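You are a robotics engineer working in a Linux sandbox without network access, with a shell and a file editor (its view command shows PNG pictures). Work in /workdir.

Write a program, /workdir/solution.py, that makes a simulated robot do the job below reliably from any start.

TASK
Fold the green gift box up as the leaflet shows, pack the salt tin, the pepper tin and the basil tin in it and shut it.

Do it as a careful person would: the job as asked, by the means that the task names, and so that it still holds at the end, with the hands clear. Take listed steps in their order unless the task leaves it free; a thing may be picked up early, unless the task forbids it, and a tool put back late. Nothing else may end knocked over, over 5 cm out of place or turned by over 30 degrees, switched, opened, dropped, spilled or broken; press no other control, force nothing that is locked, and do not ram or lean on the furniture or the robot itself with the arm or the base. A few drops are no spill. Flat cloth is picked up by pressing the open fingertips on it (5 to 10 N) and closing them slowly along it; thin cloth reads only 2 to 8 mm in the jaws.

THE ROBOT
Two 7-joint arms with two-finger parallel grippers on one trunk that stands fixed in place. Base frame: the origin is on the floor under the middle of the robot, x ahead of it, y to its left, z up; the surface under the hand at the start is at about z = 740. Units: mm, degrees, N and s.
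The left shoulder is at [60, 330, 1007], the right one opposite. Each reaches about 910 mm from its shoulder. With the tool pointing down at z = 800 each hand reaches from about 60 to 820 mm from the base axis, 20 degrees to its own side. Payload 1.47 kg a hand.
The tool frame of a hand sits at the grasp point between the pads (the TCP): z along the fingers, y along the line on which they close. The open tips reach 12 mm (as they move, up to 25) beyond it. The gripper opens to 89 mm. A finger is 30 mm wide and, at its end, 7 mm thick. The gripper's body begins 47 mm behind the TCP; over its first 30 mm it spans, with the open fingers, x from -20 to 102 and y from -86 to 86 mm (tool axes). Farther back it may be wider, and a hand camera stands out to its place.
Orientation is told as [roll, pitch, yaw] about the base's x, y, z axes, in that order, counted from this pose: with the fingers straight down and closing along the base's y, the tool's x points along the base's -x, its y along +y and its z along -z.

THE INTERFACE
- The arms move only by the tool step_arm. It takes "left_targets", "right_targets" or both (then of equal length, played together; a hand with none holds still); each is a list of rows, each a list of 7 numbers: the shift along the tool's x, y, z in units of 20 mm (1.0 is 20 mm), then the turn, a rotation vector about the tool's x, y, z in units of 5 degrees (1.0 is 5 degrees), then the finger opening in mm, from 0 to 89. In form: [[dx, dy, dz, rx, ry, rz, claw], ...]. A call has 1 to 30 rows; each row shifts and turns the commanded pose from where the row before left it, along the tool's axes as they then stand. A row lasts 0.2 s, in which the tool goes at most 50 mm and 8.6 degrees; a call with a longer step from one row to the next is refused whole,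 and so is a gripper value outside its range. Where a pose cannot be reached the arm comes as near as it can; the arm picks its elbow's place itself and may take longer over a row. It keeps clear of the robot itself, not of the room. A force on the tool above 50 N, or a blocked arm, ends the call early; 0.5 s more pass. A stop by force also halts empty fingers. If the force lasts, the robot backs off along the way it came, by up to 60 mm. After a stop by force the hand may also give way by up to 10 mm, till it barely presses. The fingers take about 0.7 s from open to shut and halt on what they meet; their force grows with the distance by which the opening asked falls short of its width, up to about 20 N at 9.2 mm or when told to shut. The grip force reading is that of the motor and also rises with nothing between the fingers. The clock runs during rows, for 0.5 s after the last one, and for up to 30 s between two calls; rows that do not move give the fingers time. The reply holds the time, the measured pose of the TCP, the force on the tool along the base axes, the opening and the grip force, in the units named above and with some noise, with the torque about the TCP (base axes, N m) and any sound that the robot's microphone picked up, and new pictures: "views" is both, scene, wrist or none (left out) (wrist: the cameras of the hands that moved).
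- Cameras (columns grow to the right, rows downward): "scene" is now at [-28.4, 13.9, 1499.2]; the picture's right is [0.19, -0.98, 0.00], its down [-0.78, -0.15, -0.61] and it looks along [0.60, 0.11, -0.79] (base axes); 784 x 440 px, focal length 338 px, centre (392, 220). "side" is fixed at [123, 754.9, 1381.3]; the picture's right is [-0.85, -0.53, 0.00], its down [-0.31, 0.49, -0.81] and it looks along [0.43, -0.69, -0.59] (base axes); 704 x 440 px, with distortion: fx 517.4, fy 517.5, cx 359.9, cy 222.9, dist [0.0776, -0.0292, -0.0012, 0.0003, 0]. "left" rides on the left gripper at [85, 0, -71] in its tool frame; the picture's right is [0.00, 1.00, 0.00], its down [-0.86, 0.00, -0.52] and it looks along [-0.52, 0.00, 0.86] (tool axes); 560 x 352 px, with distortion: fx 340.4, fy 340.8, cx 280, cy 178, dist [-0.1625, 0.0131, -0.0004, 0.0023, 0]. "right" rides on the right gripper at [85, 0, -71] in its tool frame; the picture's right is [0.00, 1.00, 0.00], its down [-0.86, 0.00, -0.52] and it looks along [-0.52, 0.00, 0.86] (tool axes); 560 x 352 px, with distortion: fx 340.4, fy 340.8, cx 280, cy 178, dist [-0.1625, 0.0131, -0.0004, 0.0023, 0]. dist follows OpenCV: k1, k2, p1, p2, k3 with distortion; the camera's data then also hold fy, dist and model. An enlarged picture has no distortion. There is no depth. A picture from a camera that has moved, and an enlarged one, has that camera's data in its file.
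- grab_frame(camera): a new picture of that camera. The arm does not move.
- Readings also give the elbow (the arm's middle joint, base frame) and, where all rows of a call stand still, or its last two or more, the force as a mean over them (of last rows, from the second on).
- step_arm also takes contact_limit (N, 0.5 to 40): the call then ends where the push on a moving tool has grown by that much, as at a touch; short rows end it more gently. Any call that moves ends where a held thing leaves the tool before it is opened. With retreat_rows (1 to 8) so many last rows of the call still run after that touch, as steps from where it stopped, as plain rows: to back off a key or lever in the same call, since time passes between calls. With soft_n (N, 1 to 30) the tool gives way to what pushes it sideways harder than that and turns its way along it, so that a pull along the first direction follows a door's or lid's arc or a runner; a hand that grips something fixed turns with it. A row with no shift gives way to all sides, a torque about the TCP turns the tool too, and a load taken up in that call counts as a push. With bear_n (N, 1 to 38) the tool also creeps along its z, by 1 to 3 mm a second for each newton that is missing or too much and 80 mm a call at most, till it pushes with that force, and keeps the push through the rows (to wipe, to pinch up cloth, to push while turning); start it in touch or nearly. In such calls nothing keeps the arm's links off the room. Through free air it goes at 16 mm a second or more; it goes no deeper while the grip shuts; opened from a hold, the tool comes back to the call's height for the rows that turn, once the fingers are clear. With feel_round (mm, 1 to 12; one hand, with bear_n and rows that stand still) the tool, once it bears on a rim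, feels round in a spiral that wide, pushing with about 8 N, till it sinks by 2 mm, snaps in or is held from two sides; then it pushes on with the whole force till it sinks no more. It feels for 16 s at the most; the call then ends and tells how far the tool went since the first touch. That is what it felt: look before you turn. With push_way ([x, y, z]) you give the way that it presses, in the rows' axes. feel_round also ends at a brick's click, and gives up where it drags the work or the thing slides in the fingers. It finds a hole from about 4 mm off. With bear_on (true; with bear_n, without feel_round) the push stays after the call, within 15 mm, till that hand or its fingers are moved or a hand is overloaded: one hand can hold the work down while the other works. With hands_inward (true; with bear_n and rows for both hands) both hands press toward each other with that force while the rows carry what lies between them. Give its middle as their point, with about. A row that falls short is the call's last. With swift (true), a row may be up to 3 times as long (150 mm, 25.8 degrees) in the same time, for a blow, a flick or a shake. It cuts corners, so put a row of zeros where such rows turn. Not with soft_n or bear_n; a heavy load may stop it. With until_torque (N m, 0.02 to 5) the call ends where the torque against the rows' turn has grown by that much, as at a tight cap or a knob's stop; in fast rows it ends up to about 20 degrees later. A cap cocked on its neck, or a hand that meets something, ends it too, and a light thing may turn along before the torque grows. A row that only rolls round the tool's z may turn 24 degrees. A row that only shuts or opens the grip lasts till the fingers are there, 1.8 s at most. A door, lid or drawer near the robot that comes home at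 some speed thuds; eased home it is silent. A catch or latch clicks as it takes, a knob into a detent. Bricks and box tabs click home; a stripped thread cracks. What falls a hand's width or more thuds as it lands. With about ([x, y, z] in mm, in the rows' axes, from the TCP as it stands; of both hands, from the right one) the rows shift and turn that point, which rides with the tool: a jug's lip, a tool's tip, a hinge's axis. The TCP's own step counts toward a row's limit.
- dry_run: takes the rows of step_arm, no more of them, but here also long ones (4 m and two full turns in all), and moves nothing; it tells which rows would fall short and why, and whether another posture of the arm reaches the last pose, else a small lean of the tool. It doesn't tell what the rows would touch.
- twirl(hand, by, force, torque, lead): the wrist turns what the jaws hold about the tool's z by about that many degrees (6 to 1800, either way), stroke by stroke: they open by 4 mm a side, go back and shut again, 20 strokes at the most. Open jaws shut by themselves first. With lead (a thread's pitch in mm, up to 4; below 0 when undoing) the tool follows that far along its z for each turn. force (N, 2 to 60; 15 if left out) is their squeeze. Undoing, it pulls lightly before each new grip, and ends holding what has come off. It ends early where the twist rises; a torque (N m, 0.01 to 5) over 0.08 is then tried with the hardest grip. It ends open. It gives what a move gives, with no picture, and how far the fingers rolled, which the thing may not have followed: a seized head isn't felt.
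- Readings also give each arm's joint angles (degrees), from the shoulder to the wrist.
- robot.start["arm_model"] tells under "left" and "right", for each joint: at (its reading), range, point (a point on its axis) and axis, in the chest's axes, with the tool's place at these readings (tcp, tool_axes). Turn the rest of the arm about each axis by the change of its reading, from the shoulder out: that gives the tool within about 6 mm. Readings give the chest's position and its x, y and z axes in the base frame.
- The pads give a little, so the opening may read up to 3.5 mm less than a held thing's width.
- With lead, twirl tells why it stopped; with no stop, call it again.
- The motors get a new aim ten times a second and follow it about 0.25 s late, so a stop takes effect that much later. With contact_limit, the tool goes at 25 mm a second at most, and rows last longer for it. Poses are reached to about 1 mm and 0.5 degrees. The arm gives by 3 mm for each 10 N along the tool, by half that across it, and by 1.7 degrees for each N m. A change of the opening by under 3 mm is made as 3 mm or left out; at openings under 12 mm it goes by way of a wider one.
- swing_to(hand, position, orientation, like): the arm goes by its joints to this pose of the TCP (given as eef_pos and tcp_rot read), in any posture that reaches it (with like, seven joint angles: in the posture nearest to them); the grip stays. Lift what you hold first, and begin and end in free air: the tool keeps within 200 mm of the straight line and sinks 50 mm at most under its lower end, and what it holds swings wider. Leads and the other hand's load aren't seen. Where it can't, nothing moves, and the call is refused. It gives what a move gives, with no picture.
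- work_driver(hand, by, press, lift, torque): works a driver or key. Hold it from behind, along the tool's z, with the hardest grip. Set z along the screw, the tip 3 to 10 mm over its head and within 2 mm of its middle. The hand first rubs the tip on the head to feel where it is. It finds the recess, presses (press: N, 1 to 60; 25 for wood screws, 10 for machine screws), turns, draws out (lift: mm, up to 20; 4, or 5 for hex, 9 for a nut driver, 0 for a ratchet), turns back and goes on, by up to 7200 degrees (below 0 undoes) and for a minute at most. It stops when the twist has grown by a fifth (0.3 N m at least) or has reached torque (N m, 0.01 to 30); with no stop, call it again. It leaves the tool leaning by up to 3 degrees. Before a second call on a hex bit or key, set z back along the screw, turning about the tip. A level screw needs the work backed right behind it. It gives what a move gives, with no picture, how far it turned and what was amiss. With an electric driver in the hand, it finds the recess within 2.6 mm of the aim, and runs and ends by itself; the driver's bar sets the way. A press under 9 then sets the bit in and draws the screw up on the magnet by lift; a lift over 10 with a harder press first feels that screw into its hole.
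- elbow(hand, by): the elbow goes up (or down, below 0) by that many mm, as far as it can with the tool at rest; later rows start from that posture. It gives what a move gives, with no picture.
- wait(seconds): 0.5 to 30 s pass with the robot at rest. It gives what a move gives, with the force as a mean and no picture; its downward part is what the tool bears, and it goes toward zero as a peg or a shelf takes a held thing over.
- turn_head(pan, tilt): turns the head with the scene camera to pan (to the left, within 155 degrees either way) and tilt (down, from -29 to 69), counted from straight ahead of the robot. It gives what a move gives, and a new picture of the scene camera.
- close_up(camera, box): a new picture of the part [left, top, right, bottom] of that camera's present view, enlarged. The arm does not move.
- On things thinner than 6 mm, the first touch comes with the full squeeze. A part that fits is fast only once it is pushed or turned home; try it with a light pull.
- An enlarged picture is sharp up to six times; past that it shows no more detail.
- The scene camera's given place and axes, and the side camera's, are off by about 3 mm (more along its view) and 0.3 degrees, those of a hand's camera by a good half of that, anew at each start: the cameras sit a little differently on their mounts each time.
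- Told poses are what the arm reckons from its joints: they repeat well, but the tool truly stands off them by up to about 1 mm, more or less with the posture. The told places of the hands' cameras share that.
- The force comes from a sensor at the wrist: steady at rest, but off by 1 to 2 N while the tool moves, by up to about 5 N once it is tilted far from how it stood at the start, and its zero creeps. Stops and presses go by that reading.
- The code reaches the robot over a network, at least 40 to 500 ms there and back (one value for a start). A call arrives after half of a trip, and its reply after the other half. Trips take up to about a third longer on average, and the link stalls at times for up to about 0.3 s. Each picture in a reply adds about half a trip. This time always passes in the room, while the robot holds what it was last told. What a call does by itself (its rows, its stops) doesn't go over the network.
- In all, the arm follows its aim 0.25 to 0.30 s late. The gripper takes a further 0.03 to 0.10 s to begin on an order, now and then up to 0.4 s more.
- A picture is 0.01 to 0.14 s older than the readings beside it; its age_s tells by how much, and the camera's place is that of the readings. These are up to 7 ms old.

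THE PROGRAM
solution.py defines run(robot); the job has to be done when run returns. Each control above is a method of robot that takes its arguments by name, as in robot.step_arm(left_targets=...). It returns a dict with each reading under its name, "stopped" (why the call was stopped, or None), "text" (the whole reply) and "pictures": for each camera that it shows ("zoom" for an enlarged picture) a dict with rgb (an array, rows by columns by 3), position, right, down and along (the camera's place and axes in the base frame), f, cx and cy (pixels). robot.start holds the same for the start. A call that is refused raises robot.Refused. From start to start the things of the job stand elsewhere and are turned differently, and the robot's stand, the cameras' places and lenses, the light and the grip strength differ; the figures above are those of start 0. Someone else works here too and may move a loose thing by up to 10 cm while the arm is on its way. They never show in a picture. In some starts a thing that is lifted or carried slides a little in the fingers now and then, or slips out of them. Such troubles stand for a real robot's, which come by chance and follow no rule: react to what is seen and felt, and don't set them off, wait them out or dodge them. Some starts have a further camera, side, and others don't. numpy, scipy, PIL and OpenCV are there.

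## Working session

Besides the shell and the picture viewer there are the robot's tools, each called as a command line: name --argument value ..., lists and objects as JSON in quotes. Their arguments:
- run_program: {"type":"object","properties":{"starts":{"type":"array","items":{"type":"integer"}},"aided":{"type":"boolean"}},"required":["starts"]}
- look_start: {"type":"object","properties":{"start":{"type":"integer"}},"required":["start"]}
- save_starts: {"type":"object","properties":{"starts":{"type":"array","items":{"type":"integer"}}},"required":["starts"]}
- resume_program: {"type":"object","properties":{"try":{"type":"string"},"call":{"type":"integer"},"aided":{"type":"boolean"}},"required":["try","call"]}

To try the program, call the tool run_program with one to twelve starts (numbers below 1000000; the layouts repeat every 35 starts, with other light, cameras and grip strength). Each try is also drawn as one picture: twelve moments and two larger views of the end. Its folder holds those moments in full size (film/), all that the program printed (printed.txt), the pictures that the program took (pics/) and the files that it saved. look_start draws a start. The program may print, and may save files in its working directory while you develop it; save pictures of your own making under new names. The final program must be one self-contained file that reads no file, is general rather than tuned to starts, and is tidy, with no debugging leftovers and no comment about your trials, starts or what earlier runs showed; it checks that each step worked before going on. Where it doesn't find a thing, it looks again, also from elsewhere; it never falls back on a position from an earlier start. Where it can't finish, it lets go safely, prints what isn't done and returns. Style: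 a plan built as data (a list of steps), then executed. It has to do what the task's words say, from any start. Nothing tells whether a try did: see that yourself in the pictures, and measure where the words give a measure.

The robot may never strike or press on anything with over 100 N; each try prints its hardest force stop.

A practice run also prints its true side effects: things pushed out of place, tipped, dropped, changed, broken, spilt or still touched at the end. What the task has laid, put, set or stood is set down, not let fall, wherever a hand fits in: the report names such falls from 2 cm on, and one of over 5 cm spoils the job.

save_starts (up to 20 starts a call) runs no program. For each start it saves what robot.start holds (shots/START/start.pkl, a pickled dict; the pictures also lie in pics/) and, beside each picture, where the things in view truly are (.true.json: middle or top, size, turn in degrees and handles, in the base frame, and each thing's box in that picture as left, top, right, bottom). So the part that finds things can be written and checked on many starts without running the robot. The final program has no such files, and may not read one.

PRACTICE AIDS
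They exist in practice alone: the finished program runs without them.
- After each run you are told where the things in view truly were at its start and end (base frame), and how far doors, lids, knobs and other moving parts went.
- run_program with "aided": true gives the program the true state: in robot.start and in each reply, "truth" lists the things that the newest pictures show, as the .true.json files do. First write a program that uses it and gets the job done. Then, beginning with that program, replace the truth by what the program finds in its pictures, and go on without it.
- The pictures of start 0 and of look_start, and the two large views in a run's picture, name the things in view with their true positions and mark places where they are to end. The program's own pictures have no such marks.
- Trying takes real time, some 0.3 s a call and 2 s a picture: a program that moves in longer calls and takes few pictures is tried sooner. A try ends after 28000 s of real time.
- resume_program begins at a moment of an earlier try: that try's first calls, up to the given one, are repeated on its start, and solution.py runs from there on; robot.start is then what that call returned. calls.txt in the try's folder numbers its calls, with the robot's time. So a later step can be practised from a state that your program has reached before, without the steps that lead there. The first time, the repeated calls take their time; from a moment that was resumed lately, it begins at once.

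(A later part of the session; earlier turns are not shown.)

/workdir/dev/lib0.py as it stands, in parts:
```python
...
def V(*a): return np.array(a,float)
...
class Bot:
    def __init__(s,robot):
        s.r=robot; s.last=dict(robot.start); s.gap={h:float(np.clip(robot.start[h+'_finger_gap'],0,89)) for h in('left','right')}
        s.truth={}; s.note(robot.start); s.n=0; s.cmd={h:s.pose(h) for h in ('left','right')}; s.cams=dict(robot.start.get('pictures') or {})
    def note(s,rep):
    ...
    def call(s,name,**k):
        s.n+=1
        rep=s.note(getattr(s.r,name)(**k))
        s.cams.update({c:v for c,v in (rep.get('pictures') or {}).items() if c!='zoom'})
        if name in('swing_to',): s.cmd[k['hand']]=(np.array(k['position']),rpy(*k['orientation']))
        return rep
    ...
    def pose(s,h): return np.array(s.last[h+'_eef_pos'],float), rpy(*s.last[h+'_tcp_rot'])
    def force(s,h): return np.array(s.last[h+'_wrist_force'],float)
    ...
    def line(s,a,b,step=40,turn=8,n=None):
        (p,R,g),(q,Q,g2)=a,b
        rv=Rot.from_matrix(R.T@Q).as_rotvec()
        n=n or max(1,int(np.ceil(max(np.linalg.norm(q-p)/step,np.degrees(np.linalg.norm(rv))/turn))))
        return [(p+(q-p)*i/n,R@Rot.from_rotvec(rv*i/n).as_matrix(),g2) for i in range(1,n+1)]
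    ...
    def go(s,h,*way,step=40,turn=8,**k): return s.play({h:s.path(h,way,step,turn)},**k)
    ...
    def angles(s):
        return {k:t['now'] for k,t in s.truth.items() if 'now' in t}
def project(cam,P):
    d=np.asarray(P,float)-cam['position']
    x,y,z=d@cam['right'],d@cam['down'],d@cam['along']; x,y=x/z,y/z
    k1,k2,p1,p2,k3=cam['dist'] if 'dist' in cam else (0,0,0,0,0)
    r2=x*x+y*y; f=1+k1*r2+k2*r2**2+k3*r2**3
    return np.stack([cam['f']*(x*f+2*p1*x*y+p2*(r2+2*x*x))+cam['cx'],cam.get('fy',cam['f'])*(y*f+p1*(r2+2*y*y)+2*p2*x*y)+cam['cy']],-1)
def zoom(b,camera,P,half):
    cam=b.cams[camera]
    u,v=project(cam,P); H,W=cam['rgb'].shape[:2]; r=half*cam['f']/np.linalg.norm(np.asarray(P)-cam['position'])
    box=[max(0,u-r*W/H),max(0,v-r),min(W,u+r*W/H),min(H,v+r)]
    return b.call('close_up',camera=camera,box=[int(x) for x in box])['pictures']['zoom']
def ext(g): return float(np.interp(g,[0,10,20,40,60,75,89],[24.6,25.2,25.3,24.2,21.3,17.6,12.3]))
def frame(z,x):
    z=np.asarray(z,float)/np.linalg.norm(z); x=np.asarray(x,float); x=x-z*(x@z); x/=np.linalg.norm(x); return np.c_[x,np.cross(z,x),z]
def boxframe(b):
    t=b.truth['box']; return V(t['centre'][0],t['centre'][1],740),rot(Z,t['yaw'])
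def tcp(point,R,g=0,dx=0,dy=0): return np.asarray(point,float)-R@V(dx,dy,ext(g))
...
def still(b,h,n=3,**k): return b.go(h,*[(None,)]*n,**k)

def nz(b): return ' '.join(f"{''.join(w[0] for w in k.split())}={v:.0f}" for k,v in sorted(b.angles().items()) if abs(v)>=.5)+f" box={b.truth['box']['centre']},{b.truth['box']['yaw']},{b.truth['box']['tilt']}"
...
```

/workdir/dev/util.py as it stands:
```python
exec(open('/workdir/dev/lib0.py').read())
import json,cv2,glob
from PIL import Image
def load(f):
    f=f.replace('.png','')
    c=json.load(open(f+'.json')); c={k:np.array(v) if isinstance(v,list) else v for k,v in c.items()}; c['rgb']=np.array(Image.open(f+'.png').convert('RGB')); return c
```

```bash
cd /workdir; cat runs/011_start2/calls.txt | sed -n 24,32p; cat > dev/e7.py <<'EOF'
def run(robot):
    b=Bot(robot); b.gap={'left':0,'right':0}
    c,B=boxframe(b)
    W=lambda u,v,z: c+B@V(u,v,z)
    Rl=B@frame(V(0,.3,-1),X)
    sg=np.sign((Rl[:,1]@B)[1]); off=V(0,sg*6,ext(0))
    T=lambda v,z: W(30,v,z)-Rl@off
    def P():
        p,R=b.pose('left'); t=(p+R@off-c)@B; f=b.force('left')@B
        dv=((boxframe(b)[0]-c)@B)[1]
        return f"({t[1]:.1f},{t[2]:.1f} F {f[1]:.1f},{f[2]:.1f} a{b.angles().get('front wall',-99):.1f} M{f[2]*(t[1]+54-dv)-f[1]*(t[2]-1):.0f})"
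    A=lambda a,r: T(-54-r*np.cos(np.radians(a))-2*np.sin(np.radians(a)),1.5+r*np.sin(np.radians(a))-2*np.cos(np.radians(a)))
    b.go('left',(T(-130,30),Rl),(T(-130,10),Rl),(T(-116,10),Rl)); print(P())
    out=[]
    for a in (15,25,35,45,55,65):
        b.go('left',(A(a,52),Rl),step=10); out+=[P()]
    print(' '.join(out))
    # hold on the back wall
    Rr=b.cmd['right'][1]
    b.go('right',(b.cmd['right'][0]+V(0,0,20),),(tcp(W(30,70,20),Rr),))
    b.go('right',(tcp(W(30,70,0),Rr,0,dy=6),),contact_limit=3)
    r=still(b,'right',2,bear_n=20,bear_on=True)
    for top in (75,95,115,130,145,160,175):
        out=[]
        aa=list(range(a,top,8))+[top]
        b.go('left',*[(A(x,50),Rl) for x in aa],step=10); still(b,'left'); out+=[P()]
        for a in (top-10,top-20,top-30,top-40,top-50,top-60):
            if a<30: break
            b.go('left',(A(a,50),Rl),step=10); out+=[P()]
        print(top,' '.join(out),nz(b))
        if top in (95,130): zoom(b,'side',W(0,-50,30),120)
EOF
cat dev/lib0.py dev/e7.py > solution.py
```

```text
24 28.8 s step_arm
25 30.3 s step_arm
26 41.0 s wait
27 42.3 s step_arm
28 43.8 s step_arm
29 45.2 s step_arm
30 46.3 s step_arm
31 47.6 s step_arm
32 49.0 s step_arm
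```

resume_program --try "011_start2" --call 25 --aided true

```text
start 2: the program crashed; ended at 59 s after 24 calls; force stops 0; side effects: gift box is still touched; picture: runs/012_start2/film.png
truly, at the start (base frame, mm): green gift box middle [588.0, 30.0, 741.0], turned -173.0 degrees; salt tin middle [536.0, 240.0, 749.0], turned -74.0 degrees; green gift box inside top [589.0, 26.0, 743.0], turned -173.0 degrees; pepper tin middle [542.0, -304.0, 749.0], turned 0.0 degrees; basil tin middle [553.0, -385.0, 749.0], turned 28.0 degrees; green gift box right lid wing middle [509.0, -151.0, 741.0], turned to 0.0 degrees (shut 90.0, open 0.0); green gift box right front ear middle [470.0, 100.0, 741.0], turned to -0.0 degrees (shut 90.0, open 0.0); green gift box right back ear middle [490.0, -67.0, 741.0], turned to 0.0 degrees (shut 90.0, open 0.0); green gift box right outer wall middle [469.0, 15.0, 741.0], turned to -0.0 degrees (shut 90.0, open 0.0); green gift box right wall top middle [434.0, 11.0, 741.0], turned to 0.0 degrees (shut 90.0, open 0.0); green gift box front wall middle [578.0, 114.0, 741.0], turned to 0.0 degrees (shut 90.0, open 0.0); green gift box right inner wall middle [400.0, 7.0, 741.0], turned to 0.0 degrees (shut 90.0, open 0.0); green gift box lid middle [609.0, -139.0, 741.0], turned to -0.0 degrees (shut 90.0, open 0.0); green gift box tuck flap middle [619.0, -218.0, 741.0], turned to -0.0 degrees (shut 90.0, open 0.0); green gift box back wall middle [599.0, -55.0, 741.0], turned to -0.0 degrees (shut 90.0, open 0.0); green gift box left front ear middle [686.0, 126.0, 741.0], turned to -0.0 degrees (shut 90.0, open 0.0)
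truly, at the end (base frame, mm): green gift box middle [597.0, 14.0, 741.0], turned -173.0 degrees; salt tin middle [536.0, 240.0, 749.0], turned -74.0 degrees; green gift box inside top [598.0, 10.0, 743.0], turned -173.0 degrees; pepper tin middle [542.0, -304.0, 749.0], turned 0.0 degrees; basil tin middle [553.0, -385.0, 749.0], turned 28.0 degrees; green gift box back wall middle [607.0, -71.0, 742.0], turned to 0.0 degrees (shut 90.0, open 0.0); green gift box front wall middle [587.0, 94.0, 759.0], turned to 33.6 degrees (shut 90.0, open 0.0); green gift box right back ear middle [499.0, -82.0, 742.0], turned to 0.0 degrees (shut 90.0, open 0.0); green gift box right front ear middle [480.0, 80.0, 758.0], turned to 0.0 degrees (shut 90.0, open 0.0); green gift box right outer wall middle [478.0, 0.0, 742.0], turned to 0.0 degrees (shut 90.0, open 0.0); green gift box lid middle [617.0, -154.0, 742.0], turned to -0.0 degrees (shut 90.0, open 0.0); green gift box right wall top middle [443.0, -4.0, 742.0], turned to 0.0 degrees (shut 90.0, open 0.0); green gift box right lid wing middle [518.0, -166.0, 742.0], turned to 0.0 degrees (shut 90.0, open 0.0); green gift box left back ear middle [715.0, -56.0, 742.0], turned to 0.0 degrees (shut 90.0, open 0.0); green gift box left front ear middle [696.0, 106.0, 758.0], turned to 0.0 degrees (shut 90.0, open 0.0); green gift box left outer wall middle [716.0, 29.0, 742.0], turned to 0.0 degrees (shut 90.0, open 0.0)
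truly, parts that move: green gift box right lid wing turns from 90 (shut) to 0 (open) degrees: 0 at the start, 0 to 0 on the way, 0 at the end; green gift box right front ear turns from 90 (shut) to 0 (open) degrees: -0 at the start, -0 to -0 on the way, 0 at the end; green gift box right back ear turns from 90 (shut) to 0 (open) degrees: 0 at the start, 0 to 0 on the way, 0 at the end; green gift box right outer wall turns from 90 (shut) to 0 (open) degrees: -0 at the start, -0 to -0 on the way, 0 at the end; green gift box right wall top turns from 90 (shut) to 0 (open) degrees: 0 at the start, 0 to 0 on the way, 0 at the end; green gift box front wall turns from 90 (shut) to 0 (open) degrees: 0 at the start, 0 to 72.3 on the way, 33.6 at the end; green gift box right inner wall turns from 90 (shut) to 0 (open) degrees: 0 at the start, 0 to 0 on the way, -0 at the end; green gift box lid turns from 90 (shut) to 0 (open) degrees: -0 at the start, -0 to -0 on the way, -0 at the end
(-117.3,9.2 F -0.3,0.1 a23.4 M-4)
(-109.0,13.6 F -4.8,1.0 a33.3 M5) (-103.9,20.7 F -2.0,-1.5 a41.2 M114) (-98.5,29.4 F -2.0,-1.8 a49.2 M137) (-93.6,36.4 F -2.3,-2.4 a55.7 M178) (-86.9,42.0 F -3.0,-2.1 a63.3 M191) (-78.2,47.2 F -2.4,-2.6 a72.3 M175)
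75 (-69.1,48.8 F -0.5,0.0 a33.6 M24) (-77.1,45.9 F -0.0,-0.2 a33.6 M10) (-84.7,40.4 F -0.3,-0.1 a33.6 M18) (-90.6,34.5 F -0.2,0.0 a33.6 M7) (-96.0,28.4 F -0.1,0.1 a33.6 M-3) fw=34 box=[597.0, 14.0, 741.0],-173.0,0
95 (-52.3,51.1 F -0.2,-0.1 a33.6 M12) (-60.8,50.5 F 0.0,0.1 a33.6 M-4) (-68.9,48.7 F -0.2,-0.1 a33.6 M14) (-77.1,45.7 F -0.2,0.0 a33.6 M9) (-85.0,41.4 F 0.0,-0.1 a33.6 M5) (-91.6,35.1 F -0.2,0.2 a33.6 M-6) (-97.0,28.6 F -0.1,-0.3 a33.6 M23) fw=34 box=[597.0, 14.0, 741.0],-173.0,0
Traceback (most recent call last):
  File "solution.py", line 127, in run
    if top in (95,130): zoom(b,'side',W(0,-50,30),120)
                        ~~~~^^^^^^^^^^^^^^^^^^^^^^^^^^
  File "solution.py", line 77, in zoom
    cam=b.cams[camera]
        ~~~~~~^^^^^^^^
KeyError: 'side'
```

```bash
cd /workdir; python3 - <<'EOF'
s=open('dev/lib0.py').read()
s=s.replace("    cam=b.cams[camera]\n","    if camera not in b.cams: b.call('grab_frame',camera=camera)\n    cam=b.cams[camera]\n")
open('dev/lib0.py','w').write(s)
s=open('dev/e7.py').read()
s=s.replace("    # hold on the back wall","    a=30; b.go('left',(A(45,52),),(A(25,52),),step=10)")
s=s.replace("    for top in (75,","    c,B=boxframe(b)\n    for top in (75,")
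s=s.replace("for a in (top-10,top-20,top-30,top-40,top-50,top-60):\n            if a<30: break\n","for a in range(top-10,20,-15):\n            if a<top-30 and np.linalg.norm(b.force('left'))<.5: a+=15; break\n")
s=s.replace("        print(top,","        c,B=boxframe(b)\n        print(top,")
open('dev/e7.py','w').write(s)
EOF
cat dev/lib0.py dev/e7.py > solution.py
```

```text
(no output)
```

resume_program --try "011_start2" --call 25 --aided true

```text
start 2: the program ran to its end; ended at 110 s after 60 calls; force stops 0; side effects: gift box is still touched; gift box back is still touched; gift box front is still touched; picture: runs/013_start2/film.png
truly, at the start (base frame, mm): green gift box middle [588.0, 30.0, 741.0], turned -173.0 degrees; salt tin middle [536.0, 240.0, 749.0], turned -74.0 degrees; green gift box inside top [589.0, 26.0, 743.0], turned -173.0 degrees; pepper tin middle [542.0, -304.0, 749.0], turned 0.0 degrees; basil tin middle [553.0, -385.0, 749.0], turned 28.0 degrees; green gift box right lid wing middle [509.0, -151.0, 741.0], turned to 0.0 degrees (shut 90.0, open 0.0); green gift box right front ear middle [470.0, 100.0, 741.0], turned to -0.0 degrees (shut 90.0, open 0.0); green gift box right back ear middle [490.0, -67.0, 741.0], turned to 0.0 degrees (shut 90.0, open 0.0); green gift box right outer wall middle [469.0, 15.0, 741.0], turned to -0.0 degrees (shut 90.0, open 0.0); green gift box right wall top middle [434.0, 11.0, 741.0], turned to 0.0 degrees (shut 90.0, open 0.0); green gift box front wall middle [578.0, 114.0, 741.0], turned to 0.0 degrees (shut 90.0, open 0.0); green gift box right inner wall middle [400.0, 7.0, 741.0], turned to 0.0 degrees (shut 90.0, open 0.0); green gift box lid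 middle [609.0, -139.0, 741.0], turned to -0.0 degrees (shut 90.0, open 0.0); green gift box tuck flap middle [619.0, -218.0, 741.0], turned to -0.0 degrees (shut 90.0, open 0.0); green gift box back wall middle [599.0, -55.0, 741.0], turned to -0.0 degrees (shut 90.0, open 0.0); green gift box left front ear middle [686.0, 126.0, 741.0], turned to -0.0 degrees (shut 90.0, open 0.0)
truly, at the end (base frame, mm): green gift box middle [602.0, 24.0, 742.0], turned -174.0 degrees; salt tin middle [536.0, 240.0, 749.0], turned -74.0 degrees; green gift box inside top [603.0, 20.0, 743.0], turned -174.0 degrees; pepper tin middle [542.0, -304.0, 749.0], turned 0.0 degrees; basil tin middle [553.0, -385.0, 749.0], turned 28.0 degrees; green gift box back wall middle [611.0, -62.0, 741.0], turned to 0.0 degrees (shut 90.0, open 0.0); green gift box front wall middle [597.0, 72.0, 772.0], turned to 100.6 degrees (shut 90.0, open 0.0); green gift box right front ear middle [492.0, 75.0, 774.0], turned to -36.5 degrees (shut 90.0, open 0.0); green gift box right back ear middle [502.0, -71.0, 742.0], turned to 0.5 degrees (shut 90.0, open 0.0); green gift box right outer wall middle [483.0, 12.0, 742.0], turned to 0.5 degrees (shut 90.0, open 0.0); green gift box lid middle [619.0, -145.0, 741.0], turned to 0.0 degrees (shut 90.0, open 0.0); green gift box right lid wing middle [519.0, -155.0, 742.0], turned to 0.1 degrees (shut 90.0, open 0.0); green gift box right wall top middle [448.0, 8.0, 742.0], turned to 0.0 degrees (shut 90.0, open 0.0); green gift box left front ear middle [700.0, 96.0, 774.0], turned to -36.5 degrees (shut 90.0, open 0.0); green gift box left back ear middle [719.0, -49.0, 742.0], turned to 0.1 degrees (shut 90.0, open 0.0); green gift box right inner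 wall middle [414.0, 5.0, 742.0], turned to 0.0 degrees (shut 90.0, open 0.0)
truly, parts that move: green gift box right lid wing turns from 90 (shut) to 0 (open) degrees: 0 at the start, 0 to 0.1 on the way, 0.1 at the end; green gift box right front ear turns from 90 (shut) to 0 (open) degrees: -0 at the start, -74.8 to -0 on the way, -36.5 at the end; green gift box right back ear turns from 90 (shut) to 0 (open) degrees: 0 at the start, 0 to 0.5 on the way, 0.5 at the end; green gift box right outer wall turns from 90 (shut) to 0 (open) degrees: -0 at the start, -0 to 1.3 on the way, 0.5 at the end; green gift box right wall top turns from 90 (shut) to 0 (open) degrees: 0 at the start, 0 to 0 on the way, 0 at the end; green gift box front wall turns from 90 (shut) to 0 (open) degrees: 0 at the start, 0 to 160.3 on the way, 100.6 at the end; green gift box right inner wall turns from 90 (shut) to 0 (open) degrees: 0 at the start, 0 to 0 on the way, 0 at the end; green gift box lid turns from 90 (shut) to 0 (open) degrees: -0 at the start, -0 to -0 on the way, 0 at the end
(-117.2,9.7 F -0.6,0.1 a23.4 M-1)
(-107.7,13.3 F -4.4,1.2 a34.6 M-11) (-103.4,21.0 F -2.1,-1.4 a41.8 M111) (-98.6,29.1 F -2.2,-2.2 a49.0 M160) (-93.6,36.3 F -2.8,-2.0 a55.7 M179) (-86.5,42.1 F -2.7,-2.5 a63.6 M193) (-78.9,47.2 F -2.6,-2.6 a71.8 M185)
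75 (-70.7,50.0 F -4.3,1.0 a71.9 M196) (-78.0,45.8 F -1.9,0.2 a64.8 M80) (-88.6,38.2 F -1.8,0.2 a54.6 M61) (-96.7,28.4 F -1.3,-0.3 a47.6 M48) bw=2 fw=48 row=1 box=[595.0, 29.0, 743.0],-172.0,2
95 (-53.5,51.7 F -3.5,0.7 a91.2 M180) (-61.3,51.1 F -2.4,-0.1 a82.3 M119) (-73.9,47.5 F -1.3,-0.1 a68.2 M61) (-85.1,41.2 F -0.9,-0.5 a58.1 M54) (-94.1,31.4 F -0.4,-0.3 a52.3 M24) (-101.2,20.9 F -0.2,-0.1 a47.2 M8) fw=47 row=1 box=[595.0, 30.0, 742.0],-172.0,0
115 (-35.8,47.6 F -3.3,0.3 a112.1 M157) (-43.9,50.4 F -2.0,0.3 a102.3 M99) (-57.7,50.9 F -1.4,-0.2 a88.1 M72) (-69.5,49.3 F -0.3,-0.5 a75.4 M23) (-81.9,43.2 F -0.6,0.2 a65.3 M18) (-91.9,35.3 F -0.1,0.1 a59.1 M-0) fw=59 row=1 box=[595.0, 30.0, 742.0],-172.0,0
130 (-25.7,41.0 F -3.5,0.9 a127.0 M165) (-32.2,45.7 F -1.9,0.5 a117.0 M96) (-44.4,49.7 F -1.3,0.6 a104.0 M71) (-57.0,50.3 F -1.0,0.0 a91.5 M50) (-70.0,48.7 F -0.5,0.3 a78.8 M17) (-81.9,42.9 F 0.1,0.1 a68.5 M-8) fw=68 low=1 row=1 box=[595.0, 30.0, 742.0],-172.0,0
145 (-19.2,31.5 F -6.9,3.1 a139.6 M317) (-21.5,37.2 F -1.2,1.1 a133.1 M81) (-32.5,44.8 F -0.8,0.6 a117.9 M48) (-43.6,49.5 F -0.7,0.0 a105.9 M34) (-57.5,50.2 F -0.4,-0.2 a92.9 M19) fw=93 lfe=-1 rfe=-1 box=[596.0, 30.0, 742.0],-172.0,0
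160 (-12.1,27.7 F -11.2,16.5 a146.8 M971) (-13.2,29.3 F -3.5,3.7 a145.2 M247) (-21.3,37.1 F -1.2,1.1 a132.5 M77) (-31.8,44.6 F -0.9,0.1 a117.4 M42) (-44.0,49.1 F -0.5,0.2 a104.9 M25) (-56.6,50.5 F -0.1,-0.1 a92.5 M6) fw=92 lfe=-8 rfe=-8 box=[597.0, 29.0, 742.0],-173.0,0
175 (-3.1,18.4 F -3.2,16.9 a160.3 M804) (-5.6,20.0 F -0.5,5.9 a157.5 M255) (-12.7,27.6 F -0.3,1.7 a144.9 M68) (-21.1,37.0 F -1.0,0.6 a128.8 M53) (-31.7,44.7 F -0.7,0.1 a113.7 M33) (-44.1,49.5 F -0.2,0.0 a100.6 M10) fw=101 lfe=-36 rbe=0 rfe=-36 row=0 box=[602.0, 24.0, 742.0],-174.0,0
```

```bash
cd /workdir; python3 - <<'EOF'
exec(open('/workdir/dev/util.py').read())
out=[]
for s in range(20):
    d=pickle.load(open(f'shots/{s}/start.pkl','rb')); c=d['pictures']['scene']
    k=.4
    x,y=np.meshgrid(np.arange(1150,200,-1/k),np.arange(550,-600,-1/k),indexing='ij')
    m=project(c,np.stack([x,y,np.full_like(x,740)],-1)).astype(np.float32)
    im=cv2.remap(c['rgb'],m[...,0]-.5,m[...,1]-.5,cv2.INTER_LINEAR)
    for v in range(300,1150,100): cv2.line(im,(0,int((1150-v)*k)),(999,int((1150-v)*k)),(255,0,0) if v%500==0 else (0,120,255),1)
    for v in range(-500,550,100): cv2.line(im,(int((550-v)*k),0),(int((550-v)*k),999),(255,0,0) if v==0 else (0,120,255),1)
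    cv2.putText(im,str(s),(5,20),0,.7,(255,255,0),2)
    out.append(im)
Image.fromarray(np.vstack([np.hstack(out[i:i+4]) for i in range(0,20,4)])).save('pics/m.png')
EOF
grep -n "" runs/013_start2/calls.txt | sed -n 22,30p
cat > dev/e8.py <<'EOF'
def run(robot):
    b=Bot(robot); b.gap={'left':0,'right':0}
    c,B=boxframe(b)
    W=lambda u,v,z: c+B@V(u,v,z)
    Rl=B@frame(V(0,.3,-1),X)
    sg=np.sign((Rl[:,1]@B)[1]); off=V(0,sg*6,ext(0))
    T=lambda v,z: W(30,v,z)-Rl@off
    def P():
        p,R=b.pose('left'); t=(p+R@off-c)@B; f=b.force('left')@B
        dv=((boxframe(b)[0]-c)@B)[1]
        return f"(a{b.angles().get('front wall',-99):.1f} M{f[2]*(t[1]+54-dv)-f[1]*(t[2]-1):.0f})"
    A=lambda a,r: T(-54-r*np.cos(np.radians(a))-2*np.sin(np.radians(a)),1.5+r*np.sin(np.radians(a))-2*np.cos(np.radians(a)))
    b.go('left',(T(-130,30),Rl),(T(-130,10),Rl),(T(-116,10),Rl))
    b.go('left',*[(A(a,52),Rl) for a in (15,25,35,45,55,65,45,25)],step=10)
    Rr=b.cmd['right'][1]
    b.go('right',(b.cmd['right'][0]+V(0,0,20),),(tcp(W(30,45,20),Rr),))
    b.go('right',(tcp(W(30,45,0),Rr,0,dy=6),),contact_limit=3)
    r=still(b,'right',2,bear_n=20,bear_on=True)
    c,B=boxframe(b)
    for top,dwell in ((130,0),(130,0),(130,0),(130,30),(130,30),(136,0),(140,0),(144,0),(148,0),(152,0)):
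        out=[]
        aa=list(range(30,top,8))+[top]
        b.go('left',*[(A(x,50),Rl) for x in aa],step=10); still(b,'left'); out+=[P()]
        if dwell: b.call('wait',seconds=dwell); out+=[P()]
        b.go('left',*[(A(x,50),Rl) for x in aa[::-1]],step=10); still(b,'left'); out+=[P()]
        if dwell: b.call('wait',seconds=dwell); out+=[P()]
        c,B=boxframe(b)
        print(top,dwell,' '.join(out),nz(b))
EOF
cat dev/lib0.py dev/e8.py > solution.py
```

```text
22:22 26.9 s step_arm
23:23 27.9 s step_arm
24:24 28.8 s step_arm
25:25 30.3 s step_arm
26:26 32.3 s step_arm
27:27 33.5 s step_arm
28:28 34.4 s step_arm
29:29 35.3 s step_arm
30:30 36.2 s step_arm
```

resume_program --try "011_start2" --call 25 --aided true

```text
start 2: the program ran to its end; ended at 262 s after 49 calls; force stops 0; side effects: gift box is still touched; picture: runs/014_start2/film.png
truly, at the start (base frame, mm): green gift box middle [588.0, 30.0, 741.0], turned -173.0 degrees; salt tin middle [536.0, 240.0, 749.0], turned -74.0 degrees; green gift box inside top [589.0, 26.0, 743.0], turned -173.0 degrees; pepper tin middle [542.0, -304.0, 749.0], turned 0.0 degrees; basil tin middle [553.0, -385.0, 749.0], turned 28.0 degrees; green gift box right lid wing middle [509.0, -151.0, 741.0], turned to 0.0 degrees (shut 90.0, open 0.0); green gift box right front ear middle [470.0, 100.0, 741.0], turned to -0.0 degrees (shut 90.0, open 0.0); green gift box right back ear middle [490.0, -67.0, 741.0], turned to 0.0 degrees (shut 90.0, open 0.0); green gift box right outer wall middle [469.0, 15.0, 741.0], turned to -0.0 degrees (shut 90.0, open 0.0); green gift box right wall top middle [434.0, 11.0, 741.0], turned to 0.0 degrees (shut 90.0, open 0.0); green gift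 box front wall middle [578.0, 114.0, 741.0], turned to 0.0 degrees (shut 90.0, open 0.0); green gift box right inner wall middle [400.0, 7.0, 741.0], turned to 0.0 degrees (shut 90.0, open 0.0); green gift box lid middle [609.0, -139.0, 741.0], turned to -0.0 degrees (shut 90.0, open 0.0); green gift box tuck flap middle [619.0, -218.0, 741.0], turned to -0.0 degrees (shut 90.0, open 0.0); green gift box back wall middle [599.0, -55.0, 741.0], turned to -0.0 degrees (shut 90.0, open 0.0); green gift box left front ear middle [686.0, 126.0, 741.0], turned to -0.0 degrees (shut 90.0, open 0.0)
truly, at the end (base frame, mm): green gift box middle [596.0, 30.0, 741.0], turned -172.0 degrees; salt tin middle [536.0, 240.0, 749.0], turned -74.0 degrees; green gift box inside top [597.0, 26.0, 743.0], turned -172.0 degrees; pepper tin middle [542.0, -304.0, 749.0], turned 0.0 degrees; basil tin middle [553.0, -385.0, 749.0], turned 28.0 degrees; green gift box back wall middle [607.0, -55.0, 741.0], turned to 0.0 degrees (shut 90.0, open 0.0); green gift box front wall middle [589.0, 86.0, 773.0], turned to 85.2 degrees (shut 90.0, open 0.0); green gift box right back ear middle [499.0, -67.0, 742.0], turned to 0.0 degrees (shut 90.0, open 0.0); green gift box right front ear middle [481.0, 75.0, 771.0], turned to -8.4 degrees (shut 90.0, open 0.0); green gift box right outer wall middle [477.0, 14.0, 742.0], turned to 0.0 degrees (shut 90.0, open 0.0); green gift box right wall top middle [443.0, 10.0, 742.0], turned to -0.0 degrees (shut 90.0, open 0.0); green gift box lid middle [619.0, -138.0, 741.0], turned to -0.0 degrees (shut 90.0, open 0.0); green gift box right lid wing middle [519.0, -151.0, 742.0], turned to 0.0 degrees (shut 90.0, open 0.0); green gift box left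 front ear middle [696.0, 104.0, 771.0], turned to -8.4 degrees (shut 90.0, open 0.0); green gift box left back ear middle [715.0, -38.0, 742.0], turned to 0.0 degrees (shut 90.0, open 0.0); green gift box left outer wall middle [715.0, 46.0, 742.0], turned to 0.0 degrees (shut 90.0, open 0.0)
truly, parts that move: green gift box right lid wing turns from 90 (shut) to 0 (open) degrees: 0 at the start, 0 to 0 on the way, 0 at the end; green gift box right front ear turns from 90 (shut) to 0 (open) degrees: -0 at the start, -24 to -0 on the way, -8.4 at the end; green gift box right back ear turns from 90 (shut) to 0 (open) degrees: 0 at the start, 0 to 0 on the way, 0 at the end; green gift box right outer wall turns from 90 (shut) to 0 (open) degrees: -0 at the start, -0 to 0.1 on the way, 0 at the end; green gift box right wall top turns from 90 (shut) to 0 (open) degrees: 0 at the start, 0 to 0 on the way, -0 at the end; green gift box front wall turns from 90 (shut) to 0 (open) degrees: 0 at the start, 0 to 145.4 on the way, 85.2 at the end; green gift box right inner wall turns from 90 (shut) to 0 (open) degrees: 0 at the start, 0 to 0 on the way, -0 at the end; green gift box lid turns from 90 (shut) to 0 (open) degrees: -0 at the start, -0 to -0 on the way, -0 at the end
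130 0 (a126.9 M158) (a68.5 M-6) fw=68 box=[595.0, 29.0, 741.0],-172.0,0
130 0 (a126.4 M134) (a71.9 M3) fw=72 box=[595.0, 29.0, 741.0],-172.0,0
130 0 (a126.9 M124) (a73.7 M5) fw=74 box=[595.0, 29.0, 741.0],-172.0,0
130 30 (a127.3 M110) (a127.3 M128) (a75.4 M0) (a75.3 M7) fw=75 box=[596.0, 30.0, 741.0],-172.0,0
130 30 (a127.2 M130) (a127.2 M139) (a75.4 M5) (a75.3 M1) fw=75 box=[596.0, 30.0, 741.0],-172.0,0
136 0 (a133.4 M136) (a77.7 M12) fw=78 box=[596.0, 30.0, 741.0],-172.0,0
140 0 (a136.1 M220) (a79.5 M1) fw=80 lfe=-1 rfe=-1 box=[596.0, 30.0, 741.0],-172.0,0
144 0 (a139.1 M329) (a81.5 M-5) fw=82 lfe=-1 rfe=-1 box=[596.0, 30.0, 741.0],-172.0,0
148 0 (a142.2 M408) (a83.3 M8) fw=83 lfe=-2 rfe=-2 box=[596.0, 30.0, 741.0],-172.0,0
152 0 (a145.4 M504) (a85.2 M12) fw=85 lfe=-8 rfe=-8 box=[596.0, 30.0, 741.0],-172.0,0
```

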